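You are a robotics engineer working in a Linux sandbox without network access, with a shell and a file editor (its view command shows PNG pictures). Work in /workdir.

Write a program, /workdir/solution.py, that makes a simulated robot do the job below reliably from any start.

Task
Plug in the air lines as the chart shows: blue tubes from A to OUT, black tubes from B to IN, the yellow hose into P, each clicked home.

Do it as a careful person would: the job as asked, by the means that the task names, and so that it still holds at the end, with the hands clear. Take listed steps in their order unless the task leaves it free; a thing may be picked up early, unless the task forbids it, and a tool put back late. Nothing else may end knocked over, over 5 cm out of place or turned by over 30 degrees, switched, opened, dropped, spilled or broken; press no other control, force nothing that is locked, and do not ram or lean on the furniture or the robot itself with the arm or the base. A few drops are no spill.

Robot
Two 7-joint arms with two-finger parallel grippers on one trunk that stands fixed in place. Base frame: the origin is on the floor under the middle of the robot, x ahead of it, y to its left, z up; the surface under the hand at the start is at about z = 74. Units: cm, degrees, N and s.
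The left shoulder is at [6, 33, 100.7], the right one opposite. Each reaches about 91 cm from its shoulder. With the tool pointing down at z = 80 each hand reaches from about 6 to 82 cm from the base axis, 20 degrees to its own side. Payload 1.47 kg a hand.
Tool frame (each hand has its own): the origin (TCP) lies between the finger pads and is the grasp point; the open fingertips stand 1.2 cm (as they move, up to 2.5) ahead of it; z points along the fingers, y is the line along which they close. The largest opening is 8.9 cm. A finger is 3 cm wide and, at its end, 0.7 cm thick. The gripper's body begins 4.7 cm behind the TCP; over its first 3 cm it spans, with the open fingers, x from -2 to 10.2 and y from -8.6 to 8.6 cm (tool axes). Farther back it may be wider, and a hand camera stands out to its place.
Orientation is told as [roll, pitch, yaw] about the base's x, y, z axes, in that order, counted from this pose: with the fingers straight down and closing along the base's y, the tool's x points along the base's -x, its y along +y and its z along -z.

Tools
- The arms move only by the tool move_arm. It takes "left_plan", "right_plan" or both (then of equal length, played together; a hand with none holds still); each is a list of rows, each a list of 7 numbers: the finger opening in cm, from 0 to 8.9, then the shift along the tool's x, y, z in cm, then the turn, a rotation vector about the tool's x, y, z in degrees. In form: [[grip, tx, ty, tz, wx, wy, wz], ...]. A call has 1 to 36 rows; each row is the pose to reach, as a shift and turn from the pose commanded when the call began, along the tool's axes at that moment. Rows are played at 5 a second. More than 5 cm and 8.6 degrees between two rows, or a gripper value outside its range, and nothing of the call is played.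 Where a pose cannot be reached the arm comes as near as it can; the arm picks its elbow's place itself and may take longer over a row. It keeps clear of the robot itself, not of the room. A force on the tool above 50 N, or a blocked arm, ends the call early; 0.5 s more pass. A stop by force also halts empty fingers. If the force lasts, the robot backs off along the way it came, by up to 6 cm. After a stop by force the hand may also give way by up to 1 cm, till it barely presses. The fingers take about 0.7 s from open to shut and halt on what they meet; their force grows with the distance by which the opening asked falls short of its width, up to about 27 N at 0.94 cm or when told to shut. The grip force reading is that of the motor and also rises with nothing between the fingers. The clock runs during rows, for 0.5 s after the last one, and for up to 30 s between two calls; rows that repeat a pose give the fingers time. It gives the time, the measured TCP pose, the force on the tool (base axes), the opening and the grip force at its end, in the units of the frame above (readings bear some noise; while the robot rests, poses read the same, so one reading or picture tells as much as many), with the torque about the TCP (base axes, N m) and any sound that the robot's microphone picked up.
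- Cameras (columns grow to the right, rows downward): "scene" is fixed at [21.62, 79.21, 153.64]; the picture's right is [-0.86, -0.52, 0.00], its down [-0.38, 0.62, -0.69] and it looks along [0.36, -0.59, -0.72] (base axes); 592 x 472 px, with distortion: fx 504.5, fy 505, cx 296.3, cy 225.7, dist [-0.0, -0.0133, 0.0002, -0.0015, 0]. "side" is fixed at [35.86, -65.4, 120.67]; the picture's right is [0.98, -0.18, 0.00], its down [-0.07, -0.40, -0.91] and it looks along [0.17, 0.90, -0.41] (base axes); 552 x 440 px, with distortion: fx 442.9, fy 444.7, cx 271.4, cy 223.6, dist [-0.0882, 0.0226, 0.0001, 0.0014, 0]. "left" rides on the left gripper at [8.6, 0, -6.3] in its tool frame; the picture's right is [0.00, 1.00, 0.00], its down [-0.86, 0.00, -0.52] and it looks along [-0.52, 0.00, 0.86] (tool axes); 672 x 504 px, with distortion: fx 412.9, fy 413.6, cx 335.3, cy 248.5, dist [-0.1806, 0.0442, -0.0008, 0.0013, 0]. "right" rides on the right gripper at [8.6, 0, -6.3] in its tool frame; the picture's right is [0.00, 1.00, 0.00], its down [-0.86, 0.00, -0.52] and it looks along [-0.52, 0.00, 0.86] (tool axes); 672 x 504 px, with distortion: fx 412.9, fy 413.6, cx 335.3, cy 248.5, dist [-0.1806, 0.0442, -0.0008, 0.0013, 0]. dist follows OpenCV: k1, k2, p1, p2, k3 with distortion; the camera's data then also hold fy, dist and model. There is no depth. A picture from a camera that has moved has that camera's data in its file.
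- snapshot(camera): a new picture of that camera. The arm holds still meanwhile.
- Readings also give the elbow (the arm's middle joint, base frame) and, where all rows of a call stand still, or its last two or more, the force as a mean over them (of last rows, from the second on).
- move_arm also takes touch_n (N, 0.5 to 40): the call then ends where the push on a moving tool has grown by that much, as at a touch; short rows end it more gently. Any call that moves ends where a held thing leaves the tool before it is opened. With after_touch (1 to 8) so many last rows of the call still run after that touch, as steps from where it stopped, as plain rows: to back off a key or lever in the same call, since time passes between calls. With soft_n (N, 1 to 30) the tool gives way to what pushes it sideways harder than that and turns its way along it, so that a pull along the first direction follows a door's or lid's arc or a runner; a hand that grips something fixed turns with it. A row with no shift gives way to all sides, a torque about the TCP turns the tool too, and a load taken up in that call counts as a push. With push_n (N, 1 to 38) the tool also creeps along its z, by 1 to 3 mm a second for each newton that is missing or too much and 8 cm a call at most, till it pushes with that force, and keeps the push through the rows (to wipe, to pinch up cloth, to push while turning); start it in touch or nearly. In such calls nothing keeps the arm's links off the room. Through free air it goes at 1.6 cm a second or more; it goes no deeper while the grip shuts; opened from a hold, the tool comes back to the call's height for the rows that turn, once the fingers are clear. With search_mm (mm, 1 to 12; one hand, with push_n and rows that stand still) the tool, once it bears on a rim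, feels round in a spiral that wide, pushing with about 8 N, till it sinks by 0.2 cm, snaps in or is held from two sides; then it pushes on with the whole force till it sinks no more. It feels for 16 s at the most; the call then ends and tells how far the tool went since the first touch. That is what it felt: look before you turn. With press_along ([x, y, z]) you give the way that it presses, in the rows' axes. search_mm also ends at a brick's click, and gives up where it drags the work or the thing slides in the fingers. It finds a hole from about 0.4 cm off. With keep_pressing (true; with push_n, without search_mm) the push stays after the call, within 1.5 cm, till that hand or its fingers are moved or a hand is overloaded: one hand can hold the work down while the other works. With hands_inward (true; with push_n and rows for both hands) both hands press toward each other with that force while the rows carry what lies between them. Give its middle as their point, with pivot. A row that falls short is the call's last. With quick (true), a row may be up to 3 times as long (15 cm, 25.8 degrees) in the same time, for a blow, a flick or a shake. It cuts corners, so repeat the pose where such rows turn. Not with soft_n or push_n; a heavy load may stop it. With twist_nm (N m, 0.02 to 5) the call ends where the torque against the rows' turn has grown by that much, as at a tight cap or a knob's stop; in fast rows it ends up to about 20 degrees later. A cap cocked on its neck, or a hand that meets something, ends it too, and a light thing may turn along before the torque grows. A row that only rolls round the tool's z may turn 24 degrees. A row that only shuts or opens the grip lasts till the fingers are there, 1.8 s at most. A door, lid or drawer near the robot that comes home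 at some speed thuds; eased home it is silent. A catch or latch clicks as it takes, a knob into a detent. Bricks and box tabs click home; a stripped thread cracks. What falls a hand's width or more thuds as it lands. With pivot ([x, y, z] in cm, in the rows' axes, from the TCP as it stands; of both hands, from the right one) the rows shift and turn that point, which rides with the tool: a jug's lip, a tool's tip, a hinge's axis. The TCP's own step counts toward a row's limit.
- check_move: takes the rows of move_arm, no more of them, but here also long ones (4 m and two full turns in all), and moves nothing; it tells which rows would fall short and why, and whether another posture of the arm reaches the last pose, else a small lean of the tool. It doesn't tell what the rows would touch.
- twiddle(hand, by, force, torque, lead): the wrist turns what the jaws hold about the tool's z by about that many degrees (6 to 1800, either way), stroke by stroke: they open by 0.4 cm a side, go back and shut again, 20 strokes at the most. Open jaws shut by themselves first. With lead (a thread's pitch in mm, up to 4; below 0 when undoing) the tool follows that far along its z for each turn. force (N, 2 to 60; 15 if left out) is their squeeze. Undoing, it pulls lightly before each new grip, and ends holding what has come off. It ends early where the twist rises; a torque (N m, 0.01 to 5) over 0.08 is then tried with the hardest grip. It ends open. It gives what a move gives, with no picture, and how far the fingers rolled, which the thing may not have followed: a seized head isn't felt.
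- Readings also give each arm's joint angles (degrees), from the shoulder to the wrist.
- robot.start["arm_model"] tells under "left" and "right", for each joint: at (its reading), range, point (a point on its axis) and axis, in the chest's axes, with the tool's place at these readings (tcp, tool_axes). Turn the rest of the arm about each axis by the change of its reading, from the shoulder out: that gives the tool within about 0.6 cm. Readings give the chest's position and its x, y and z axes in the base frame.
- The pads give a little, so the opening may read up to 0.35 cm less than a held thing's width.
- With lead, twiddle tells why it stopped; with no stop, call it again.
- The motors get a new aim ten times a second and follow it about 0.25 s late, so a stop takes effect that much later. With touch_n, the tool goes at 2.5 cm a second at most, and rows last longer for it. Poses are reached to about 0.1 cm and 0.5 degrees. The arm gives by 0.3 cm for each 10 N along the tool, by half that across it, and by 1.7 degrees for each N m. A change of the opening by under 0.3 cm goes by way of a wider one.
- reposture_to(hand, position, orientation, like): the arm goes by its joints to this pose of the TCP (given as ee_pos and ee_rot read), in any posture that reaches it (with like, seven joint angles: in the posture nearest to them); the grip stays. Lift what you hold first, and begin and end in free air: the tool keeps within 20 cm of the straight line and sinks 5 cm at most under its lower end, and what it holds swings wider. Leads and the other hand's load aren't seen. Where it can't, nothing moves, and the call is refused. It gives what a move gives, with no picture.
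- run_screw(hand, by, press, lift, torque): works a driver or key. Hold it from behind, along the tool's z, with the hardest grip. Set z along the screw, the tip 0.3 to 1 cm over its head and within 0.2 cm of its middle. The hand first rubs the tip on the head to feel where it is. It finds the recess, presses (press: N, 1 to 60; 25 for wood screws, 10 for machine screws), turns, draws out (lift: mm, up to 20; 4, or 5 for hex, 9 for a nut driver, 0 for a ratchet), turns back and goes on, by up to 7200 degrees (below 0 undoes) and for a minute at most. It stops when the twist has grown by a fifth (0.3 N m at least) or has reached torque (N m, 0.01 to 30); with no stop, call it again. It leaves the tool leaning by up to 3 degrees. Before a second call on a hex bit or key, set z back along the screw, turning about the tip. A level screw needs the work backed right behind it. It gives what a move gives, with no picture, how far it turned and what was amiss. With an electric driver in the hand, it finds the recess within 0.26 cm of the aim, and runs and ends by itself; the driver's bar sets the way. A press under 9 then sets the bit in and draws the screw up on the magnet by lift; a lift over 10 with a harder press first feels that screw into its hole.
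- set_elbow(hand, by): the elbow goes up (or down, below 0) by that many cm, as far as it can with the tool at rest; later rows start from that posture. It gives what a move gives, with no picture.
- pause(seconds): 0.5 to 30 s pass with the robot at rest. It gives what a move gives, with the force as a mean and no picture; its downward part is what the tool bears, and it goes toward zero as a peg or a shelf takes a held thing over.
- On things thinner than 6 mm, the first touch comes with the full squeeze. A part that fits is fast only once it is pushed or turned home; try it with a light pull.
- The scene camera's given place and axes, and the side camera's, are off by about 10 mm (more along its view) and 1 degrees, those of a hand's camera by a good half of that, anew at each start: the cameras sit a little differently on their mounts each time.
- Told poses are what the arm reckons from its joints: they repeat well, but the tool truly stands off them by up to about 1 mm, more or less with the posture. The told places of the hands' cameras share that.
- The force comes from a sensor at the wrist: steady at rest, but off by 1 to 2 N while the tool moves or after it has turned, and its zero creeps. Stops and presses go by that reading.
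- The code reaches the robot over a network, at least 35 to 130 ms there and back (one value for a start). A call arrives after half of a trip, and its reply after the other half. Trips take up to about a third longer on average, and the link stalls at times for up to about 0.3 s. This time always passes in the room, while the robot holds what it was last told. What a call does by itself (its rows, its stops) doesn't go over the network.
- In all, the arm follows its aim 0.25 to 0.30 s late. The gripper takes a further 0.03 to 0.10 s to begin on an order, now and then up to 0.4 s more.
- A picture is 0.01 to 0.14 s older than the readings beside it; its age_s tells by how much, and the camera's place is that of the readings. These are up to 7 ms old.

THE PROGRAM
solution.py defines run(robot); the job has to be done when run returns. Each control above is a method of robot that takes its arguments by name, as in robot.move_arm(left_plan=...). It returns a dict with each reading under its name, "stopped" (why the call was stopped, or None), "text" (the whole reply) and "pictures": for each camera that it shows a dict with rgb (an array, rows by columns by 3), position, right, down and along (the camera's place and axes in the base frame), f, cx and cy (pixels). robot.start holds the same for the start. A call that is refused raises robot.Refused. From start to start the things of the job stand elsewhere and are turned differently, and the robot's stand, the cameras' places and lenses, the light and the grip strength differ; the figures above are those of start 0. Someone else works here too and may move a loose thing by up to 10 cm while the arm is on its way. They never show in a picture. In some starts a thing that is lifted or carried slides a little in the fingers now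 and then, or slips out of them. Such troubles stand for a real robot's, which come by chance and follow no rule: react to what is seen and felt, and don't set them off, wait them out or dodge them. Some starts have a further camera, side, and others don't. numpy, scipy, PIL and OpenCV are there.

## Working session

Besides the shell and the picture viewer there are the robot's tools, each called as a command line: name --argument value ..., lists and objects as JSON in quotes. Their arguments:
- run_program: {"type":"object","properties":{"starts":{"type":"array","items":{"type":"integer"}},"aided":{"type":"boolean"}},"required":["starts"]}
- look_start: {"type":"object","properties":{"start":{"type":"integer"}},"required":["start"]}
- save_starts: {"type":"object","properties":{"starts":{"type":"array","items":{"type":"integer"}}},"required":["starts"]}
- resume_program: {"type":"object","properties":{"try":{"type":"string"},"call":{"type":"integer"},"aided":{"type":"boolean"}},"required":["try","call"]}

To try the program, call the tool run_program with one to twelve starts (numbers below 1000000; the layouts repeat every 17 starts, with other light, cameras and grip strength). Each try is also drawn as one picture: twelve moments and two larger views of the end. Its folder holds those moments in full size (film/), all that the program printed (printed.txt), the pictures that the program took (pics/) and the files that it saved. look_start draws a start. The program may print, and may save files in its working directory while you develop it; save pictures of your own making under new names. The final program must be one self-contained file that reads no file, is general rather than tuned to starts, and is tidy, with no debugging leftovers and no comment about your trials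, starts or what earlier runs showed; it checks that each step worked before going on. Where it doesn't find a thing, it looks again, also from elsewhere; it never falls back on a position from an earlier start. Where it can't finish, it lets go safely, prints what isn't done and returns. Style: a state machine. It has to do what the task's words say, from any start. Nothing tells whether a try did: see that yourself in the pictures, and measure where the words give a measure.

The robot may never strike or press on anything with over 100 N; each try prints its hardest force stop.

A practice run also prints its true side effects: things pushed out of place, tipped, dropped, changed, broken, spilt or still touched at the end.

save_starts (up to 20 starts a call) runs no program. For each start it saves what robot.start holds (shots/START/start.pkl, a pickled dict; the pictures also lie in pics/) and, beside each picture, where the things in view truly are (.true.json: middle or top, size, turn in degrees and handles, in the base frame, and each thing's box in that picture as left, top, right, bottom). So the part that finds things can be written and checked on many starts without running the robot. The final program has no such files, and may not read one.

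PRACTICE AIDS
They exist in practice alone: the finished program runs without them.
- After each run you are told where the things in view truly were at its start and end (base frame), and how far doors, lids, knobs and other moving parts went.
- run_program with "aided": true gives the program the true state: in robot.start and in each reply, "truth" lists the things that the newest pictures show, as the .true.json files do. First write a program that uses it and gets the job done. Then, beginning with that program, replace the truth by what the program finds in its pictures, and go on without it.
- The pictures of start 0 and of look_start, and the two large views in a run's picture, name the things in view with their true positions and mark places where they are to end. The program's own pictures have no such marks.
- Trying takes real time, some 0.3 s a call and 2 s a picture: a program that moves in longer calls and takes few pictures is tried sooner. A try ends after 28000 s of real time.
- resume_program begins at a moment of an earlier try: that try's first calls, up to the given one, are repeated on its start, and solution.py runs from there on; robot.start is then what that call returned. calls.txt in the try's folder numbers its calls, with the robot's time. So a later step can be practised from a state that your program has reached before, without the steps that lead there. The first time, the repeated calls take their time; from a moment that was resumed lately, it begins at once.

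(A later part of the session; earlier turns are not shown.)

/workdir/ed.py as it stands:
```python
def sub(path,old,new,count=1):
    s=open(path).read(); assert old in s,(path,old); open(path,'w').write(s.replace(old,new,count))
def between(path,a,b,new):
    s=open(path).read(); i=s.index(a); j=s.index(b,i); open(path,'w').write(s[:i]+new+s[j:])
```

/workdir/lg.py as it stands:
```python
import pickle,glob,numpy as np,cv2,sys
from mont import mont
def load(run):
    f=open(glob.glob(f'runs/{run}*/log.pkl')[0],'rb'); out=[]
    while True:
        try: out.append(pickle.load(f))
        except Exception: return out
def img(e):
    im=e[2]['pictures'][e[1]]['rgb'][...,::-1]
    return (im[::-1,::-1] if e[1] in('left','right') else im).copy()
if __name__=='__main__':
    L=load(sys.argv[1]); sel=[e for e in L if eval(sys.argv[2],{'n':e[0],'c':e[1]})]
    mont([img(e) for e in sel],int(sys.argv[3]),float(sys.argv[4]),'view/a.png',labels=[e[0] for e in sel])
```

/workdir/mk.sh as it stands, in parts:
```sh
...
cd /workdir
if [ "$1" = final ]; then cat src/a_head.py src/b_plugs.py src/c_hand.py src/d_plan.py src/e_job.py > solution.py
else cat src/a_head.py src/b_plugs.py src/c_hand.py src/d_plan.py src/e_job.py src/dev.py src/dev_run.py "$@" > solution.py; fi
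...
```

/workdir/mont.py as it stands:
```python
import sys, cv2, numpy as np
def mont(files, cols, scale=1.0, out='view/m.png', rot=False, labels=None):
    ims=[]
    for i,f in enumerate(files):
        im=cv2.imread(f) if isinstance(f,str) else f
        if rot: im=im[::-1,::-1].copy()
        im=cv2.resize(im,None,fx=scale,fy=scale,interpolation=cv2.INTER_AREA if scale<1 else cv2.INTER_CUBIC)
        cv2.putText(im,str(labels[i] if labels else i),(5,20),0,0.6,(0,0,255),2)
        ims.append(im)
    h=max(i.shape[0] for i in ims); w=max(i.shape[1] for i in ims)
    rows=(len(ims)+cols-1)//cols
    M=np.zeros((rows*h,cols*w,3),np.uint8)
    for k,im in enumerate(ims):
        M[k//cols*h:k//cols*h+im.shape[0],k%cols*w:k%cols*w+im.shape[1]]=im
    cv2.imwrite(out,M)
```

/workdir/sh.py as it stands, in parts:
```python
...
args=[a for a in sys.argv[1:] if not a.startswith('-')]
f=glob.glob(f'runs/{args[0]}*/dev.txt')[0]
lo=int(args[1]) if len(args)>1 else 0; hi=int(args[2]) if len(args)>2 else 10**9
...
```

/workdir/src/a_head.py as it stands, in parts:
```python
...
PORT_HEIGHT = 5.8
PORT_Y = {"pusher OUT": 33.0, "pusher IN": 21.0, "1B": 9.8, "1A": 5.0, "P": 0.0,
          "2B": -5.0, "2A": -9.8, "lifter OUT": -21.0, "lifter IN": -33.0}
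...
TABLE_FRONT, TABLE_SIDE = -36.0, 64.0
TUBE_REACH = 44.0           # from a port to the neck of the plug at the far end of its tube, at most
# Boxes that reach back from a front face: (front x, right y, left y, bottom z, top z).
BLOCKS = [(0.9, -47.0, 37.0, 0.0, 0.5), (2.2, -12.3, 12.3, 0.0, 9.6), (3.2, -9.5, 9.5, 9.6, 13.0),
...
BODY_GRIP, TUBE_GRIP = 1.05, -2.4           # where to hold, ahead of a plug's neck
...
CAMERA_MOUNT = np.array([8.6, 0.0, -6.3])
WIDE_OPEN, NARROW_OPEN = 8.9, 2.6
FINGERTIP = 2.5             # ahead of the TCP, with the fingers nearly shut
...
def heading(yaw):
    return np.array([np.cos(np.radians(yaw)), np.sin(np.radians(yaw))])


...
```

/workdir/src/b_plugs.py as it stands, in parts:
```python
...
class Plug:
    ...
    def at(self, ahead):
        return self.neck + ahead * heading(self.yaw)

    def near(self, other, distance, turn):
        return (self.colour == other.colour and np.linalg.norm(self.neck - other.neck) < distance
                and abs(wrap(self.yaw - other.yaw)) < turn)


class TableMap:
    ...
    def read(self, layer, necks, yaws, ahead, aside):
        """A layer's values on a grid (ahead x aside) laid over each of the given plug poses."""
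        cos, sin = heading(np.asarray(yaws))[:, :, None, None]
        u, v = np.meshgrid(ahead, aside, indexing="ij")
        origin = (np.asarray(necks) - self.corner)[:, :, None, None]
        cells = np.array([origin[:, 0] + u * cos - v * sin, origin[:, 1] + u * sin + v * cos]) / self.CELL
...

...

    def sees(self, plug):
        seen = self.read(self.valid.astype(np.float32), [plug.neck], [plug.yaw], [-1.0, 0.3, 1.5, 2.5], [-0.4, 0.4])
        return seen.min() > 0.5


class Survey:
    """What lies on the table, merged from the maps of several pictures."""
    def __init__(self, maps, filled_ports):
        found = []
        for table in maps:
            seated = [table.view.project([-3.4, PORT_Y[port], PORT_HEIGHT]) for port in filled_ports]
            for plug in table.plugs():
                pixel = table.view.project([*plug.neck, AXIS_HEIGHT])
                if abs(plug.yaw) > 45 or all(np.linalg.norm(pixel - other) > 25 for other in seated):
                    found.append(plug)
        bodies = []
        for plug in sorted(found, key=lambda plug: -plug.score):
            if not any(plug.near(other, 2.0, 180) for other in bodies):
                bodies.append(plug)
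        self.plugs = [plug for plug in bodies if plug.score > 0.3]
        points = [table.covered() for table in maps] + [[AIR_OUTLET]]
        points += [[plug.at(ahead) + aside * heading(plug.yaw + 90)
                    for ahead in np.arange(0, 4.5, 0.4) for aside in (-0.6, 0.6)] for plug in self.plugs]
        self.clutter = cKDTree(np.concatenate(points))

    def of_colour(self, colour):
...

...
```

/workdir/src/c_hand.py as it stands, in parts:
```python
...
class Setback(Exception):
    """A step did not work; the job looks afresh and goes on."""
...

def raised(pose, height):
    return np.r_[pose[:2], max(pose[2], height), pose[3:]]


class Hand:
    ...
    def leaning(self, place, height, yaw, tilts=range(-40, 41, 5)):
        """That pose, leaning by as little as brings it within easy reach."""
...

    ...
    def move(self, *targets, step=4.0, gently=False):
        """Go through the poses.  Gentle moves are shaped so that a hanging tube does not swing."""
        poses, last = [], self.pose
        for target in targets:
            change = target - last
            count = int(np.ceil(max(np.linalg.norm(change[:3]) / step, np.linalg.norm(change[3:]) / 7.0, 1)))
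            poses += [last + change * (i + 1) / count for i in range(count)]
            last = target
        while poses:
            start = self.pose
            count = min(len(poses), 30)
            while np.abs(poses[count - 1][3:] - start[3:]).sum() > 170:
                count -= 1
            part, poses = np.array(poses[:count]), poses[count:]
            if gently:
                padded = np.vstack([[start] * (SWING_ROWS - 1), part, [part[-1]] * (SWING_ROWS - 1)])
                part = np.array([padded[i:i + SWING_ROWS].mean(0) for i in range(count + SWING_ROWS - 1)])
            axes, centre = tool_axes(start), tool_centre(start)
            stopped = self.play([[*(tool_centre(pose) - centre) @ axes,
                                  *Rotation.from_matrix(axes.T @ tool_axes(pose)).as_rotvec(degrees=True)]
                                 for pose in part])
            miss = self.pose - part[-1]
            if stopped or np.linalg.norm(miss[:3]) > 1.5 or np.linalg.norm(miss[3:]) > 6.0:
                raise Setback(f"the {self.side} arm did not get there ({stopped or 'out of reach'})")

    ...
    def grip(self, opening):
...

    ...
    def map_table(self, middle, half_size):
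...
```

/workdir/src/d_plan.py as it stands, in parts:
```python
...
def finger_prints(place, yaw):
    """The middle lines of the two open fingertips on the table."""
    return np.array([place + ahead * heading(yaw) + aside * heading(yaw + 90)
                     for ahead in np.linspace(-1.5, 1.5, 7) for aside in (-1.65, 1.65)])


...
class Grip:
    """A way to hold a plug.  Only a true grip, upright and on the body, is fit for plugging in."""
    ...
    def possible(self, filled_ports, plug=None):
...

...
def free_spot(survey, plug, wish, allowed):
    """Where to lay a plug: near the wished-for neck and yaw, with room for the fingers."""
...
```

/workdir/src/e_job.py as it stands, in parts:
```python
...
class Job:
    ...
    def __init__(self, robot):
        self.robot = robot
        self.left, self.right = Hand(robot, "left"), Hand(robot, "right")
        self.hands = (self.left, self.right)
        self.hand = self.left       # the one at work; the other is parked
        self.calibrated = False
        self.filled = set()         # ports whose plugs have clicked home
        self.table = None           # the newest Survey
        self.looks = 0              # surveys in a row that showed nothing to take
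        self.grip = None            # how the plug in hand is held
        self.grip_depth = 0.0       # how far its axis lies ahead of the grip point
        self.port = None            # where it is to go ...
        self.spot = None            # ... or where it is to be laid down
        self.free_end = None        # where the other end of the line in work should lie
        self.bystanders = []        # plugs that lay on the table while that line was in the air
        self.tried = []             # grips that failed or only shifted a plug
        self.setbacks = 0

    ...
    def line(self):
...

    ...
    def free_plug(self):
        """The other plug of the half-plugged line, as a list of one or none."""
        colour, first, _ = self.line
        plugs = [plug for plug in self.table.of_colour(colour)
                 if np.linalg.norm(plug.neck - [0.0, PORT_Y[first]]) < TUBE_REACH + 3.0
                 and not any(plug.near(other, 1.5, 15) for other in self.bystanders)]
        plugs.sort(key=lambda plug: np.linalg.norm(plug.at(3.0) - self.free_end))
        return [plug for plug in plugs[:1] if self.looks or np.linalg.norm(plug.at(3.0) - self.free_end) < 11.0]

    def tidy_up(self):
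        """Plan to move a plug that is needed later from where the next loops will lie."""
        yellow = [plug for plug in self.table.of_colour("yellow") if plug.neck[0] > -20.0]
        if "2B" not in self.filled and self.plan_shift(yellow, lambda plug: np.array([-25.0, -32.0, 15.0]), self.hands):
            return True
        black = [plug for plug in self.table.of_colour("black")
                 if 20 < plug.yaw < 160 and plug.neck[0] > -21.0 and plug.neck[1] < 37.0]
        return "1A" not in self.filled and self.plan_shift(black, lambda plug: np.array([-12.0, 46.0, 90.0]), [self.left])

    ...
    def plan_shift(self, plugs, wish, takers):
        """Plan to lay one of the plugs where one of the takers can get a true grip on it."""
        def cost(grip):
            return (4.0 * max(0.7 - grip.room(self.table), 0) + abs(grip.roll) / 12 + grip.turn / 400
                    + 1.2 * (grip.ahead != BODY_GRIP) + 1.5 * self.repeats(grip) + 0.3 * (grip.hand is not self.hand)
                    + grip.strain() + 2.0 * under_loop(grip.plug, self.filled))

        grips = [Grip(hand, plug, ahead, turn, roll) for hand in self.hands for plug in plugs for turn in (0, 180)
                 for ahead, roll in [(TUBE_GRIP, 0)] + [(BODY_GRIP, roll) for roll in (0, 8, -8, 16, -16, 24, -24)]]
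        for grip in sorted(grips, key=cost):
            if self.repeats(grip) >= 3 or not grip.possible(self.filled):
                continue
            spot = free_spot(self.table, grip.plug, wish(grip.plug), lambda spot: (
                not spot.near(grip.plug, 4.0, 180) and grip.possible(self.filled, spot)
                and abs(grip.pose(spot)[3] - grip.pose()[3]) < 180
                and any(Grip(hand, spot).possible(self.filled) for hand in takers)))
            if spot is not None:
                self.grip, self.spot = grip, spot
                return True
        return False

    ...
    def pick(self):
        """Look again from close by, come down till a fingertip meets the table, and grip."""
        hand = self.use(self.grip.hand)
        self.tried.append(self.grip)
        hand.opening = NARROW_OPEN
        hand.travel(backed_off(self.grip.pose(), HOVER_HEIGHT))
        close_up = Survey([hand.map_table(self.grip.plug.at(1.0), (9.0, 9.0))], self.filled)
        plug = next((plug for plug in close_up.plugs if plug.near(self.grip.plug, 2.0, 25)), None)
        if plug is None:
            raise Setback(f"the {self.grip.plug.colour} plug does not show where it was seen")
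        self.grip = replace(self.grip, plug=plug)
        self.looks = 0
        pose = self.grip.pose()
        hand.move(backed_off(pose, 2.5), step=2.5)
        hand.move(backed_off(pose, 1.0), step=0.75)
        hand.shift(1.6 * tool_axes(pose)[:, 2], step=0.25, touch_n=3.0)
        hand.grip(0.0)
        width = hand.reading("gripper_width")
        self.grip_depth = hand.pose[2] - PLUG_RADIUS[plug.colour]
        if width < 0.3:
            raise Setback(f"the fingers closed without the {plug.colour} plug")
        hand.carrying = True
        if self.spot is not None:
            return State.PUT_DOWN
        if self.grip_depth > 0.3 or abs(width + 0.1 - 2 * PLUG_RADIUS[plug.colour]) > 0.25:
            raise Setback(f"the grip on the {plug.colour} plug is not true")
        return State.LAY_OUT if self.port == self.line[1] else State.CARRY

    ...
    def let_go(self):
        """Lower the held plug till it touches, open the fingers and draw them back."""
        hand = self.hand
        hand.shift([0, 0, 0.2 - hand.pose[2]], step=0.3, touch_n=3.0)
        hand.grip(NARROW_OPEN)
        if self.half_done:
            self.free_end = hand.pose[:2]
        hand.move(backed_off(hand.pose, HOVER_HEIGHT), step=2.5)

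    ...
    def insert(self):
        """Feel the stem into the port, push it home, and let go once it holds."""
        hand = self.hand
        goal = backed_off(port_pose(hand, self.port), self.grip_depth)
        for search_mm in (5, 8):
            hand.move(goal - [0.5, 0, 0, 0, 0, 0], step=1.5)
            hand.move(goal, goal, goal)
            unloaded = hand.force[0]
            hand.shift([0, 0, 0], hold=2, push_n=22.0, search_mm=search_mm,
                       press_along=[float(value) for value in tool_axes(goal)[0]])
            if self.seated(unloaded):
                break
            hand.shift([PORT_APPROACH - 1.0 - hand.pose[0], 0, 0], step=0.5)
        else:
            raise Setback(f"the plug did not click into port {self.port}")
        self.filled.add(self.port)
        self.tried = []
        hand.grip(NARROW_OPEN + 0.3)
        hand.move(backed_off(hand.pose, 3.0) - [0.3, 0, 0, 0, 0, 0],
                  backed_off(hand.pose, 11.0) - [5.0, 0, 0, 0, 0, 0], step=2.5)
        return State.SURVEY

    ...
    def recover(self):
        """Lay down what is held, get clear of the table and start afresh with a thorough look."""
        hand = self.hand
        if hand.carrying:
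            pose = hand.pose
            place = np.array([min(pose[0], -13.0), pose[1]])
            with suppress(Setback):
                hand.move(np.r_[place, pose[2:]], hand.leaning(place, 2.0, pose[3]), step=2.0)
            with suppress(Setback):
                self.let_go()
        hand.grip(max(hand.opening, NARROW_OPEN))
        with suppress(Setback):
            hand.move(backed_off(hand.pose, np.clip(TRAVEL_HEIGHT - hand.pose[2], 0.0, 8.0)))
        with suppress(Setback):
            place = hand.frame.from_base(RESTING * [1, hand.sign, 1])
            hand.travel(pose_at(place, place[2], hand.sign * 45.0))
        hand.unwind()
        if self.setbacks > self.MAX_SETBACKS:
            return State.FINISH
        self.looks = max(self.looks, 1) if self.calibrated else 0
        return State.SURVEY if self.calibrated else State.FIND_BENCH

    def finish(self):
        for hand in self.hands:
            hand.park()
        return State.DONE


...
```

```bash
cd /workdir && python3 - <<'EOF'
from ed import *
sub('src/a_head.py','WIDE_OPEN, NARROW_OPEN = 8.9, 2.6','WIDE_OPEN, HALF_OPEN, NARROW_OPEN = 8.9, 5.0, 2.8')
sub('src/a_head.py','TUBE_REACH = 44.0           # from a port to the neck of the plug at the far end of its tube, at most\n','TUBE_LENGTH = 40.0\nSEATED_NECK = -3.3          # x of the neck of a plug that is home\n')
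sub('src/d_plan.py','for aside in (-1.65, 1.65)','for aside in (-1.75, 1.75)')
sub('src/b_plugs.py','[-3.4, PORT_Y[port], PORT_HEIGHT]','[SEATED_NECK, PORT_Y[port], PORT_HEIGHT]')
sub('src/b_plugs.py','''    def sees(self, plug):''','''    def shows(self, plug):
        """Whether the plug's colour still runs up to its neck and ends there."""
        ahead = [-1.0, -0.4, 0.8, 1.3, 1.8, 2.3, 2.8]
        colour = self.read(self.layers[plug.colour], [plug.neck], [plug.yaw], ahead, [-0.25, 0.0, 0.25])[0].max(1)
        return colour[:2].min() > 0.5 and colour[2:].mean() < 0.65

    def sees(self, plug):''')
sub('src/c_hand.py','''def raised(pose, height):''','''def between(start, end, share):
    """A pose on the way from one to another; the lean changes evenly in the bench's axes."""
    pose = start + share * (end - start)
    lean = sum(weight * complex(*known[4:]) * np.exp(1j * np.radians(known[3] - pose[3]))
               for weight, known in ((1 - share, start), (share, end)))
    return np.r_[pose[:4], lean.real, lean.imag]


def raised(pose, height):''')
sub('src/c_hand.py','poses += [last + change * (i + 1) / count for i in range(count)]','poses += [between(last, target, (i + 1) / count) for i in range(count)]')
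between('src/e_job.py','        close_up = Survey(','        self.looks = 0','''        plug = self.grip.plug
        if not hand.map_table(plug.at(1.0), (9.0, 9.0)).shows(plug):
            raise Setback(f"the {plug.colour} plug does not show where it was seen")
''')
sub('src/e_job.py','''        hand.grip(NARROW_OPEN)
        if self.half_done:''','''        hand.grip(HALF_OPEN)
        if self.half_done:''')
sub('src/e_job.py','hand.grip(NARROW_OPEN + 0.3)','hand.grip(NARROW_OPEN + 0.1)')
sub('src/e_job.py','''        if "2B" not in self.filled and self.plan_shift(yellow, lambda plug: np.array([-25.0, -32.0, 15.0]), self.hands):
            return True
''','''        for yaw in (55.0, 35.0):
            if "2B" not in self.filled and self.plan_shift(yellow, lambda _: np.array([-27.0, -29.0, yaw]), self.hands):
                return True
''')
sub('src/e_job.py','''        colour, first, _ = self.line
        plugs = [plug for plug in self.table.of_colour(colour)
                 if np.linalg.norm(plug.neck - [0.0, PORT_Y[first]]) < TUBE_REACH + 3.0
                 and not any(plug.near(other, 1.5, 15) for other in self.bystanders)]
''','''        plugs = [plug for plug in self.table.of_colour(self.line[0])
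                 if self.slack(plug) > -3.0 and not any(plug.near(other, 1.5, 15) for other in self.bystanders)]
''')
sub('src/e_job.py','''    def tidy_up(self):''','''    def slack(self, plug):
        """How much tube is to spare if this is the free plug of a half-plugged line."""
        if not self.half_done:
            return np.inf
        return TUBE_LENGTH - np.linalg.norm(plug.neck - [SEATED_NECK, PORT_Y[self.line[1]]])

    def tidy_up(self):''')
sub('src/e_job.py','not spot.near(grip.plug, 4.0, 180) and grip.possible(self.filled, spot)\n','self.slack(spot) > 5.0 and not spot.near(grip.plug, 4.0, 180) and grip.possible(self.filled, spot)\n')
between('src/e_job.py','''            pose = hand.pose
            place = np.array([min(pose[0], -13.0)''','''            with suppress(Setback):
                self.let_go()''','''            with suppress(Setback):
                self.bring_down()
''')
sub('src/e_job.py','''    def finish(self):''','''    def bring_down(self):
        """Take the held plug to a free spot just over the table, laying a hanging tube out on the way."""
        hand, pose = self.hand, self.hand.pose
        onward = np.copysign(0.7 * max(pose[2] - 12.0, 0.0), heading(pose[3] + 10.0)[1])
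        wish = np.array([np.clip(pose[0], -26.0, -15.0), pose[1] + onward, pose[3]])
        spot = free_spot(self.table, self.grip.plug, wish,
                         lambda spot: self.slack(spot) > 5.0 and Grip(hand, spot).possible(self.filled))
        goal = hand.leaning(wish[:2] if spot is None else spot.at(BODY_GRIP), 2.0, pose[3])
        hand.move(np.r_[min(pose[0], -7.0), pose[1], max(pose[2], 4.0), pose[3:]], raised(goal, 4.0), goal, step=2.0)

    def finish(self):''')
EOF
./mk.sh; python3 sh.py 012_start1 19 130 -t | cut -c1-300
```

```text
bench [59.97 24.98 74.13] -0.05 [array([-0.2 ,  0.13, -1.18,  0.01, -0.  , -0.21]), array([ 0.64,  0.16,  1.41, -0.08, -0.12,  0.11])]
== SURVEY  # 20
  #22 snap left  blu(-17,-23,0.7|-93,90) blu(-20,22,0.7|92,90) bla(-23,-14,0.7|-113,89) bla(-18,29,0.7|98,90) blu(-11,-21,0.7|-99,90) blu(-5,23,0.7|86,90) bla(-1,-4,0.7|-85,90) bla(-5,40,0.7|95,90) yel(-8,-28,0.8|1,90)
  #24 snap left  
  #26 snap left  
seen [('black', [-23.3, -14.2], -114, 0.88), ('blue', [-17.5, -22.8], -93, 0.86), ('blue', [-11.0, -20.9], -99, 0.84), ('black', [-1.2, -4.1], -82, 0.83), ('blue', [-5.0, 23.2], 84, 0.82), ('blue', [-20.4, 21.4], 92, 0.81), ('black', [-5.3, 40.3], 94, 0.73), ('yellow', [-7.9, -28.5], 2, 0.7), ('blac
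== CHOOSE  # 26
grip left ('yellow', [-7.9, -28.5], 2, 0.7) 1.05 0 0 room 0.96 strain 0.0 -> ('yellow', [-27.6, -27.0], 15, 0.7) depth 0.0
== PICK  # 26
  #28 snap left  
grip left ('yellow', [-8.0, -28.4], 0, 0.8) 1.05 0 0 room 0.84 strain 0.0 -> ('yellow', [-27.6, -27.0], 15, 0.7) depth -0.19
== PUT_DOWN  # 32
== SURVEY  # 36
  thud at 37
  #38 snap left  yel(-27,-25,0.8|66,90)
  #40 snap left  
  #42 snap left  
seen [('black', [-1.3, -4.1], -87, 0.89), ('black', [-23.3, -14.4], -114, 0.88), ('blue', [-17.5, -22.8], -92, 0.87), ('blue', [-11.1, -20.7], -99, 0.83), ('blue', [-4.9, 23.2], 87, 0.81), ('yellow', [-26.5, -24.8], 66, 0.8), ('blue', [-20.3, 21.6], 93, 0.79), ('black', [-5.3, 40.3], 94, 0.73), ('bl
== CHOOSE  # 42
grip left ('black', [-17.9, 28.8], 98, 0.7) 1.05 0 0 room 1.05 strain 0.0 -> ('black', [-12.0, 48.0], 90, 0.7) depth -0.19
== PICK  # 42
  #44 snap left  
grip left ('black', [-18.1, 28.8], 98, 0.48) 1.05 0 0 room 0.9 strain 0.0 -> ('black', [-12.0, 48.0], 90, 0.7) depth -0.1
== PUT_DOWN  # 48
== SURVEY  # 52
  #54 snap left  blu(-17,-23,0.7|-92,90) blu(-20,22,0.7|94,90) bla(-21,5,0.8|-105,86) bla(-12,48,0.7|87,90)
  #56 snap left  
  #58 snap left  
seen [('blue', [-17.6, -22.7], -93, 0.85), ('blue', [-11.2, -20.7], -100, 0.85), ('blue', [-4.9, 23.2], 86, 0.81), ('yellow', [-26.5, -24.8], 66, 0.79), ('black', [-1.3, -4.1], -82, 0.78), ('blue', [-20.5, 21.5], 93, 0.75), ('black', [-5.3, 40.3], 94, 0.71), ('black', [-21.0, 4.4], -105, 0.71), ('bl
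== CHOOSE  # 58
grip left ('blue', [-20.5, 21.5], 93, 0.75) 1.05 0.0 0.0 room 1.05 strain 0.0 -> 2A depth -0.1
== PICK  # 58
  #60 snap left  
grip left ('blue', [-20.7, 21.6], 94, 0.43) 1.05 0.0 0.0 room 0.87 strain 0.0 -> 2A depth -0.11
== LAY_OUT  # 64
landing [-24.1 -38.5]
  #68 snap left  blu(-26,-42,0.7|-97,90) blu(-5,-10,9.9|0,90) bla(-18,3,0.7|-91,90) bla(-12,47,0.7|79,90) yel(-27,-25,0.8|67,90)
== INSERT  # 68
== SURVEY  # 75
  #78 snap right  blu(-26,-41,0.7|-103,90) blu(-1,-10,5.8|0,90)
seen [('blue', [-25.6, -41.1], -100, 0.83)]
== CHOOSE  # 78
grip right ('blue', [-25.6, -41.1], -100, 0.83) 1.05 0.0 0.0 room 1.05 strain 0.0 -> lifter OUT depth -0.11
== PICK  # 78
  #80 snap right  
grip right ('blue', [-25.5, -41.1], -102, 0.86) 1.05 0.0 0.0 room 0.98 strain 0.0 -> lifter OUT depth -0.03
== CARRY  # 84
  #86 snap right  blu(-5,-21,9.9|-1,90)
== INSERT  # 86
== SURVEY  # 93
  #96 snap left  blu(-1,-21,5.8|1,89)
  #98 snap left  
  #100 snap left  
seen [('black', [-1.1, -3.9], -86, 0.86), ('black', [-17.7, 2.8], -92, 0.84), ('blue', [-4.9, 23.3], 86, 0.84), ('yellow', [-26.4, -24.8], 66, 0.81), ('black', [-5.3, 40.3], 94, 0.7), ('black', [-11.8, 46.9], 78, 0.67), ('blue', [-10.9, -20.8], -96, 0.65)]
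== CHOOSE  # 100
grip left ('blue', [-4.9, 23.3], 86, 0.84) 1.05 0 -8 room 0.05 strain 0.0 -> ('blue', [-10.8, 23.3], 86, 0.84) depth -0.03
== PICK  # 100
  #102 snap left  
grip left ('blue', [-5.1, 23.2], 86, 0.74) 1.05 0 -8 room 0.01 strain 0.0 -> ('blue', [-10.8, 23.3], 86, 0.84) depth 0.25
== PUT_DOWN  # 106
== SURVEY  # 110
  #112 snap left  blu(-11,-21,0.7|-97,90) blu(-11,24,0.7|89,90) bla(-5,41,0.7|94,90)
  #114 snap left  
  #116 snap left  
seen [('black', [-17.7, 2.8], -93, 0.86), ('black', [-1.1, -4.0], -87, 0.84), ('yellow', [-26.5, -24.8], 66, 0.8), ('blue', [-10.9, 23.5], 90, 0.73), ('black', [-5.3, 40.4], 93, 0.72), ('black', [-11.7, 46.9], 80, 0.64), ('blue', [-10.8, -20.8], -93, 0.62)]
== CHOOSE  # 116
grip left ('blue', [-10.9, 23.5], 90, 0.73) 1.05 0.0 0.0 room 1.0 strain 0.0 -> 1A depth 0.25
== PICK  # 116
  #118 snap left  
grip left ('blue', [-11.2, 23.5], 92, 0.49) 1.05 0.0 0.0 room 0.8 strain 0.0 -> 1A depth -0.09
== LAY_OUT  # 122
landing [-26.5  31.8]
  #126 snap left  bla(-18,3,0.7|-87,90) blu(-23,33,0.8|74,92) blu(-4,5,9.9|0,91)
== INSERT  # 126
```

```bash
cd /workdir && sed -i "s|f=glob.glob(f'runs/{args\[0\]}\*/dev.txt')\[0\]|f=sorted(glob.glob(f'runs/{args[0]}*/dev.txt'),key=len)[0]|" sh.py && sed -i "s|glob.glob(f'runs/{run}\*/log.pkl')\[0\]|sorted(glob.glob(f'runs/{run}*/log.pkl'),key=len)[0]|" lg.py && python3 sh.py 012_start1 19 150 | cut -c1-200 | grep -v '^seen'; python3 sh.py 012_start4 19 150 | cut -c1-200 | sed 's/seen \[.*//' ; df -h /workdir | tail -1; du -sh runs
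```

```text
bench [54.85 25.02 74.1 ] 0.02 [array([ 0.03, -0.1 , -0.1 ,  0.2 ,  0.13, -0.09]), array([ 0.02,  0.22,  0.69, -0.06, -0.47,  0.4 ])]
== SURVEY  # 20 seen [('blue', [-1.3, -9.4], -66, 0.86), ('black', [-4.8, 29.2], 93, 0.85), ('black', [-4.8, -15.1], -90, 0.85), ('blue', [-22.1, -17.1], -84, 0.83), ('black', [-11.2, -7.4], -102, 0.8
== CHOOSE  # 26 grip left ('yellow', [-3.4, -26.7], -6, 0.66) 1.05 0 0 room 0.99 strain 0.0 -> ('yellow', [-27.6, -31.5], 15, 0.66) depth 0.0
== PICK  # 26 grip left ('yellow', [-3.5, -26.7], -6, 0.78) 1.05 0 0 room 0.9 strain 0.0 -> ('yellow', [-27.6, -31.5], 15, 0.66) depth -0.26
== PUT_DOWN  # 32 == SURVEY  # 36   thud at 37
== CHOOSE  # 42 grip left ('black', [-4.8, 29.2], 93, 0.86) 1.05 0 0 room 0.95 strain 0.0 -> ('black', [-12.0, 48.0], 90, 0.86) depth -0.26
== PICK  # 42 !! Setback('the black plug does not show where it was seen')
== RECOVER  # 44 == SURVEY  # 48 seen [('blue', [-1.3, -9.3], -66, 0.85), ('black', [-4.9, 29.3], 92, 0.85), ('black', [-5.0, -15.2], -90, 0.83), ('black', [-11.1, -7.1], -100, 0.83), ('blue', [-22.2,
== CHOOSE  # 60 grip left ('black', [-7.8, 36.7], 82, 0.72) 1.05 0 0 room 0.64 strain 0.0 -> ('black', [-12.0, 48.0], 90, 0.72) depth -0.26
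== PICK  # 60 grip left ('black', [-7.7, 36.7], 81, 0.71) 1.05 0 0 room 0.74 strain 0.0 -> ('black', [-12.0, 48.0], 90, 0.72) depth -0.14
== PUT_DOWN  # 66 == SURVEY  # 70 seen [('black', [-4.9, -15.1], -92, 0.84), ('black', [-4.9, 29.2], 92, 0.84), ('blue', [-22.1, -17.1], -84, 0.82), ('yellow', [-24.1, -27.1], 60, 0.8), ('blue', [-3.4
== CHOOSE  # 76 grip left ('black', [-4.9, 29.2], 92, 0.84) 1.05 0 0 room 0.85 strain 0.0 -> ('black', [-6.0, 48.0], 90, 0.84) depth -0.14
== PICK  # 76 grip left ('black', [-5.0, 29.1], 93, 0.46) 1.05 0 0 room 0.73 strain 0.0 -> ('black', [-6.0, 48.0], 90, 0.84) depth -0.13
== PUT_DOWN  # 82 == SURVEY  # 86 seen [('black', [-7.7, 3.7], -86, 0.91), ('blue', [-3.3, 1.4], -78, 0.86), ('blue', [-22.1, -17.1], -84, 0.82), ('yellow', [-24.0, -27.2], 60, 0.8), ('black', [-6.2, 
== CHOOSE  # 92 grip left ('blue', [-27.1, 27.3], 96, 0.69) 1.05 0.0 0.0 room 1.05 strain 0.0 -> 2A depth -0.13
== PICK  # 92 !! Setback('the blue plug does not show where it was seen')
== RECOVER  # 94 == SURVEY  # 98 seen [('black', [-7.8, 3.6], -90, 0.91), ('blue', [-3.5, 1.3], -78, 0.83), ('blue', [-22.1, -17.0], -82, 0.81), ('yellow', [-24.0, -27.2], 60, 0.8), ('black', [-6.2, 4
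== CHOOSE  # 110 grip left ('blue', [-15.9, 44.0], 108, 0.7) 1.05 0.0 0.0 room 1.05 strain 0.0 -> 2A depth -0.13
== PICK  # 110 grip left ('blue', [-15.9, 43.8], 111, 0.43) 1.05 0.0 0.0 room 0.94 strain 0.0 -> 2A depth -0.12
== LAY_OUT  # 116   thud at 117
landing [-21.5 -40.1]
== INSERT  # 120 == SURVEY  # 127 seen [('blue', [-20.8, -41.6], -84, 0.83)]
== CHOOSE  # 130 grip right ('blue', [-20.8, -41.6], -84, 0.83) 1.05 0.0 0.0 room 1.05 strain 0.0 -> lifter OUT depth -0.12
== PICK  # 130 grip right ('blue', [-20.8, -41.7], -84, 0.83) 1.05 0.0 0.0 room 1.02 strain 0.0 -> lifter OUT depth -0.06
== CARRY  # 136 == INSERT  # 138 == SURVEY  # 145 
bench [64.89 15.03 74.06] -0.0 [array([ 0.13,  0.34,  0.03, -0.12, -0.46, -0.1 ]), array([ 0.04,  0.43,  0.46, -0.38,  0.46, -0.35])]
== SURVEY  # 19 
== CHOOSE  # 25 grip right ('yellow', [-5.5, -29.9], 2, 0.67) 1.05 0 0 room 0.96 strain 0.0 -> ('yellow', [-27.6, -30.0], 15, 0.67) depth 0.0
== PICK  # 25 grip right ('yellow', [-5.6, -30.0], -2, 0.75) 1.05 0 0 room 0.87 strain 0.0 -> ('yellow', [-27.6, -30.0], 15, 0.67) depth -0.15
== PUT_DOWN  # 32 == SURVEY  # 36   thud at 37

== CHOOSE  # 43 grip left ('black', [-18.4, 22.1], 126, 0.79) -2.4 0 0 room 1.11 strain 0.0 -> ('black', [-12.0, 48.0], 90, 0.79) depth -0.15
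== PICK  # 43 grip left ('black', [-19.1, 22.1], 129, 0.39) -2.4 0 0 room 0.76 strain 0.0 -> ('black', [-12.0, 48.0], 90, 0.79) depth -0.05
== PUT_DOWN  # 49 == SURVEY  # 53 
== CHOOSE  # 59 grip left ('black', [-17.4, 25.2], 68, 0.72) 1.05 0 0 room 0.91 strain 0.0 -> ('black', [-7.5, 48.0], 90, 0.72) depth -0.05
== PICK  # 59 grip left ('black', [-17.6, 25.4], 70, 0.66) 1.05 0 0 room 0.75 strain 0.0 -> ('black', [-7.5, 48.0], 90, 0.72) depth -0.03
== PUT_DOWN  # 65 == SURVEY  # 69 
== CHOOSE  # 75 grip left ('blue', [-14.2, -6.4], -96, 0.88) 1.05 0.0 0.0 room 1.05 strain 0.0 -> 2A depth -0.03
== PICK  # 75 grip left ('blue', [-14.1, -6.6], -94, 0.78) 1.05 0.0 0.0 room 0.9 strain 0.0 -> 2A depth -0.03
== LAY_OUT  # 82 landing [-21.5 -40.1]
== INSERT  # 87 == SURVEY  # 94 
== CHOOSE  # 97 grip right ('blue', [-26.0, -40.4], -93, 0.79) 1.05 0.0 0.0 room 0.61 strain 0.0 -> lifter OUT depth -0.03
== PICK  # 97 grip right ('blue', [-26.0, -40.4], -93, 0.84) 1.05 0.0 0.0 room 0.64 strain 0.0 -> lifter OUT depth -0.03
== CARRY  # 103 == INSERT  # 105 == SURVEY  # 112 
== CHOOSE  # 119 grip left ('blue', [-19.3, -5.7], -92, 0.83) 1.05 0.0 0.0 room 1.05 strain 0.0 -> 1A depth -0.03
== PICK  # 119 grip left ('blue', [-19.2, -5.8], -90, 0.77) 1.05 0.0 0.0 room 0.91 strain 0.0 -> 1A depth -0.03
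== LAY_OUT  # 126 landing [-18.8  36.7]
== INSERT  # 131 == SURVEY  # 138 
== CHOOSE  # 140 grip left ('blue', [-21.5, 34.4], 75, 0.53) 1.05 0.0 0.0 room 0.8 strain 0.0 -> pusher OUT depth -0.03
== PICK  # 140 grip left ('blue', [-21.5, 34.4], 76, 0.79) 1.05 0.0 0.0 room 0.9 strain 0.0 -> pusher OUT depth -0.01
== CARRY  # 146 == INSERT  # 148 
/dev/vda        252G  2.5G   79G   4% /
796M	runs
```

run_program --starts '[5,8,9,14,6,11]' --aided true

```text
start 5: the program ran to its end; ended at 719 s after 362 calls; force stops 0; side effects: none; picture: runs/013_start5/film.png
truly, at the start (base frame, cm): blue air tube middle [36.9, 10.4, 74.4]; blue air plug middle [37.9, -11.9, 74.7], turned -178.0 degrees; blue air plug middle [36.0, 32.8, 74.7], turned 2.0 degrees; black air tube middle [39.9, 23.6, 74.4]; black air plug middle [41.7, 1.3, 74.7], turned -175.0 degrees; black air plug middle [37.7, 45.9, 74.7], turned 5.0 degrees; blue air tube middle [56.5, 17.1, 74.4]; blue air plug middle [56.1, -5.2, 74.7], turned 180.0 degrees; blue air plug middle [56.4, 39.5, 74.7], turned 0.0 degrees; black air tube middle [52.0, 20.8, 74.4]; black air plug middle [52.3, -1.5, 74.7], turned -179.0 degrees; black air plug middle [51.7, 43.2, 74.7], turned 1.0 degrees; yellow air hose middle [46.7, -27.9, 74.8]; yellow air plug middle [57.1, -19.3, 74.8], turned -84.0 degrees
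truly, at the end (base frame, cm): blue air tube middle [47.4, -4.4, 76.7]; blue air plug middle [58.7, 0.2, 79.8], turned -91.0 degrees; blue air plug middle [58.5, -11.0, 79.7], turned -90.0 degrees; black air tube middle [49.7, -8.1, 78.2]; black air plug middle [58.6, -23.0, 79.8], turned -91.0 degrees; black air plug middle [58.7, 5.0, 79.8], turned -90.0 degrees; blue air tube middle [49.2, 29.1, 78.5]; blue air plug middle [58.6, 43.0, 79.8], turned 88.0 degrees; blue air plug middle [58.6, 15.0, 79.8], turned 89.0 degrees; black air tube middle [47.0, 24.5, 78.2]; black air plug middle [58.6, 31.0, 79.8], turned -90.0 degrees; black air plug middle [58.7, 19.8, 79.8], turned -90.0 degrees; yellow air hose middle [51.8, -12.1, 77.7]; yellow air plug middle [58.6, 9.8, 79.8], turned -85.0 degrees; white bottle middle [56.7, -90.5, 85.0], turned -61.0 degrees
insert: the plug did not click into port 1A
All air lines are plugged in.

start 8: the program ran to its end; ended at 553 s after 272 calls; force stops 0; side effects: none; picture: runs/013_start8/film.png
truly, at the start (base frame, cm): blue air tube middle [36.3, 26.4, 74.4]; blue air plug middle [36.7, 4.1, 74.7], turned -179.0 degrees; blue air plug middle [36.0, 48.8, 74.7], turned 1.0 degrees; black air tube middle [41.9, 23.5, 74.4]; black air plug middle [42.9, 1.1, 74.7], turned -177.0 degrees; black air plug middle [40.6, 45.8, 74.7], turned 3.0 degrees; blue air tube middle [58.8, 36.7, 74.4]; blue air plug middle [58.4, 14.4, 74.7], turned 180.0 degrees; blue air plug middle [58.7, 59.1, 74.7], turned 0.0 degrees; black air tube middle [51.5, 21.6, 74.4]; black air plug middle [52.9, -0.7, 74.7], turned -176.0 degrees; black air plug middle [50.0, 43.9, 74.7], turned 4.0 degrees; yellow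 air hose middle [46.1, -18.4, 74.8]; yellow air plug middle [55.7, -10.5, 74.8], turned -90.0 degrees
truly, at the end (base frame, cm): blue air tube middle [47.5, 5.5, 76.8]; blue air plug middle [58.7, -1.0, 79.7], turned -90.0 degrees; blue air plug middle [58.7, 10.2, 79.8], turned -91.0 degrees; black air tube middle [47.0, 36.0, 77.8]; black air plug middle [58.6, 41.0, 79.8], turned -90.0 degrees; black air plug middle [58.6, 29.8, 79.8], turned -90.0 degrees; blue air tube middle [49.0, 38.9, 78.0]; blue air plug middle [58.6, 53.0, 79.8], turned -90.0 degrees; blue air plug middle [58.6, 25.0, 79.8], turned -91.0 degrees; black air tube middle [49.6, 1.7, 78.2]; black air plug middle [58.5, -13.0, 79.8], turned -91.0 degrees; black air plug middle [58.6, 15.0, 79.8], turned -90.0 degrees; yellow air hose middle [51.7, -2.1, 77.7]; yellow air plug middle [58.6, 19.8, 79.8], turned -85.0 degrees; white bottle middle [56.7, -80.5, 85.0], turned -61.0 degrees; white bottle middle [56.4, -85.7, 85.0], turned -90.0 degrees
All air lines are plugged in.

start 9: the program ran to its end; ended at 530 s after 267 calls; force stops 0; side effects: none; picture: runs/013_start9/film.png
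truly, at the start (base frame, cm): blue air tube middle [32.6, 40.1, 74.4]; blue air plug middle [35.2, 17.8, 74.7], turned -173.0 degrees; blue air plug middle [30.1, 62.3, 74.7], turned 7.0 degrees; black air tube middle [38.6, 24.5, 74.4]; black air plug middle [38.5, 2.2, 74.7], turned 180.0 degrees; black air plug middle [38.5, 46.9, 74.7], turned 0.0 degrees; blue air tube middle [49.5, 43.4, 74.5]; blue air plug middle [50.7, 21.2, 74.8], turned -171.0 degrees; blue air plug middle [49.0, 65.8, 74.7], turned 0.0 degrees; black air tube middle [50.4, 31.3, 74.4]; black air plug middle [48.5, 9.1, 74.7], turned 176.0 degrees; black air plug middle [52.4, 53.6, 74.7], turned -5.0 degrees; yellow air hose middle [39.6, -13.1, 74.8]; yellow air plug middle [47.0, -4.5, 74.8], turned -93.0 degrees
truly, at the end (base frame, cm): blue air tube middle [44.2, 44.5, 77.8]; blue air plug middle [53.6, 58.0, 79.8], turned -89.0 degrees; blue air plug middle [53.7, 30.0, 79.8], turned -91.0 degrees; black air tube middle [44.9, 7.0, 77.5]; black air plug middle [53.6, -8.0, 79.8], turned -91.0 degrees; black air plug middle [53.7, 20.0, 79.8], turned -90.0 degrees; blue air tube middle [42.4, 9.7, 77.0]; blue air plug middle [53.7, 4.0, 79.8], turned -90.0 degrees; blue air plug middle [53.6, 15.2, 79.8], turned -92.0 degrees; black air tube middle [42.2, 39.9, 77.3]; black air plug middle [53.6, 34.8, 79.8], turned -90.0 degrees; black air plug middle [53.6, 46.0, 79.8], turned -90.0 degrees; yellow air hose middle [46.8, 2.9, 77.5]; yellow air plug middle [53.7, 24.8, 79.8], turned -85.0 degrees; white bottle middle [51.7, -75.5, 85.0], turned -61.0 degrees; white bottle middle [51.4, -80.7, 85.0], turned -90.0 degrees
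All air lines are plugged in.

start 14: the program ran to its end; ended at 718 s after 350 calls; force stops 0; side effects: none; picture: runs/013_start14/film.png
truly, at the start (base frame, cm): blue air tube middle [34.3, 23.5, 74.4]; blue air plug middle [34.9, 1.2, 74.7], turned -179.0 degrees; blue air plug middle [33.8, 45.9, 74.7], turned 1.0 degrees; black air tube middle [52.2, 23.5, 74.4]; black air plug middle [55.3, 1.4, 74.7], turned -174.0 degrees; black air plug middle [47.8, 45.4, 74.7], turned 12.0 degrees; blue air tube middle [42.6, 17.1, 74.4]; blue air plug middle [46.7, -4.9, 74.7], turned -169.0 degrees; blue air plug middle [38.1, 39.0, 74.7], turned 11.0 degrees; black air tube middle [58.0, 8.4, 74.4]; black air plug middle [59.1, -13.9, 74.7], turned -177.0 degrees; black air plug middle [56.7, 30.7, 74.7], turned 3.0 degrees; yellow air hose middle [46.4, -26.8, 74.8]; yellow air plug middle [56.4, -19.3, 74.8], turned -97.0 degrees
truly, at the end (base frame, cm): blue air tube middle [47.4, -4.5, 76.8]; blue air plug middle [58.6, -11.1, 79.7], turned -90.0 degrees; blue air plug middle [58.7, 0.2, 79.8], turned -91.0 degrees; black air tube middle [49.8, -8.1, 78.3]; black air plug middle [58.6, -23.0, 79.8], turned -91.0 degrees; black air plug middle [58.6, 4.9, 79.8], turned -89.0 degrees; blue air tube middle [48.9, 28.7, 77.9]; blue air plug middle [58.6, 43.0, 79.8], turned -90.0 degrees; blue air plug middle [58.6, 15.0, 79.8], turned -91.0 degrees; black air tube middle [47.0, 24.5, 77.9]; black air plug middle [58.6, 31.0, 79.8], turned -90.0 degrees; black air plug middle [58.6, 19.8, 79.8], turned -90.0 degrees; yellow air hose middle [51.8, -12.0, 77.8]; yellow air plug middle [58.7, 9.8, 79.8], turned -85.0 degrees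; white bottle middle [56.7, -90.5, 85.0], turned -61.0 degrees
insert: the plug did not click into port lifter IN
All air lines are plugged in.

start 6: the program ran to its end; ended at 716 s after 341 calls; force stops 0; side effects: air black tube1a on the floor; air black tube1b on the floor; picture: runs/013_start6/film.png
truly, at the start (base frame, cm): blue air tube middle [43.6, 25.7, 74.4]; blue air plug middle [39.3, 3.7, 74.7], turned 171.0 degrees; blue air plug middle [48.9, 47.4, 74.7], turned -13.0 degrees; black air tube middle [43.9, 11.7, 74.4]; black air plug middle [39.9, -10.3, 74.7], turned 171.0 degrees; black air plug middle [46.8, 33.9, 74.7], turned -4.0 degrees; blue air tube middle [59.4, 15.5, 74.4]; blue air plug middle [64.0, -6.1, 74.7], turned -175.0 degrees; blue air plug middle [49.7, 35.3, 74.7], turned 33.0 degrees; black air tube middle [56.8, 18.2, 74.6]; black air plug middle [57.0, -4.1, 74.7], turned -175.0 degrees; black air plug middle [57.8, 40.5, 74.7], turned -3.0 degrees; yellow air hose middle [51.9, -24.2, 74.8]; yellow air plug middle [62.3, -13.8, 74.8], turned -91.0 degrees
truly, at the end (base frame, cm): blue air tube middle [54.1, 29.5, 78.2]; blue air plug middle [63.6, 15.0, 79.8], turned -91.0 degrees; blue air plug middle [63.6, 42.9, 79.8], turned -89.0 degrees; black air tube middle [54.1, -8.8, 78.4]; black air plug middle [63.5, -23.0, 79.8], turned -90.0 degrees; black air plug middle [63.6, 5.0, 79.8], turned -90.0 degrees; blue air tube middle [52.3, -5.8, 77.2]; blue air plug middle [63.6, -11.0, 79.8], turned -90.0 degrees; blue air plug middle [63.6, 0.2, 79.8], turned -91.0 degrees; black air tube middle [16.6, 61.6, 0.8]; black air plug middle [33.3, 68.9, 1.9], turned 70.0 degrees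; black air plug middle [9.5, 42.1, 0.8], turned -3.0 degrees; yellow air hose middle [47.0, -33.1, 74.8]; yellow air plug middle [44.4, -17.9, 74.8], turned -40.0 degrees
survey: the left arm did not get there (out of reach)
insert: the plug did not click into port lifter OUT
lay_out: the left arm did not get there (out of reach)
No black plug can be taken for port 1B.
Not plugged in: pusher IN, 1B, P.

start 11: the program ran to its end; ended at 573 s after 278 calls; force stops 0; side effects: none; picture: runs/013_start11/film.png
truly, at the start (base frame, cm): blue air tube middle [40.4, 18.1, 74.4]; blue air plug middle [41.3, -4.3, 74.7], turned -178.0 degrees; blue air plug middle [39.6, 40.4, 74.7], turned 2.0 degrees; black air tube middle [45.5, 5.8, 74.4]; black air plug middle [44.4, -16.6, 74.7], turned 178.0 degrees; black air plug middle [46.3, 28.1, 74.7], turned -2.0 degrees; blue air tube middle [60.2, 20.8, 74.4]; blue air plug middle [63.6, -1.2, 74.7], turned -171.0 degrees; blue air plug middle [55.9, 42.8, 74.7], turned 10.0 degrees; black air tube middle [58.8, 10.8, 74.4]; black air plug middle [59.7, -11.5, 74.7], turned -178.0 degrees; black air plug middle [58.7, 33.2, 74.8], turned 0.0 degrees; yellow air hose middle [50.7, -29.2, 74.8]; yellow air plug middle [59.3, -18.5, 74.8], turned -95.0 degrees
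truly, at the end (base frame, cm): blue air tube middle [52.3, -9.5, 76.9]; blue air plug middle [63.6, -16.0, 79.7], turned -90.0 degrees; blue air plug middle [63.6, -4.8, 79.8], turned -90.0 degrees; black air tube middle [54.8, -13.0, 78.3]; black air plug middle [63.6, -28.0, 79.8], turned -91.0 degrees; black air plug middle [63.5, 0.0, 79.8], turned -89.0 degrees; blue air tube middle [54.0, 23.8, 77.9]; blue air plug middle [63.6, 38.0, 79.8], turned -90.0 degrees; blue air plug middle [63.6, 10.0, 79.8], turned -91.0 degrees; black air tube middle [52.0, 19.5, 78.0]; black air plug middle [63.6, 26.0, 79.8], turned -90.0 degrees; black air plug middle [63.6, 14.8, 79.8], turned -90.0 degrees; yellow air hose middle [56.9, -17.0, 77.8]; yellow air plug middle [63.6, 4.8, 79.8], turned -86.0 degrees
survey: the left arm did not get there (out of reach)
All air lines are plugged in.
```

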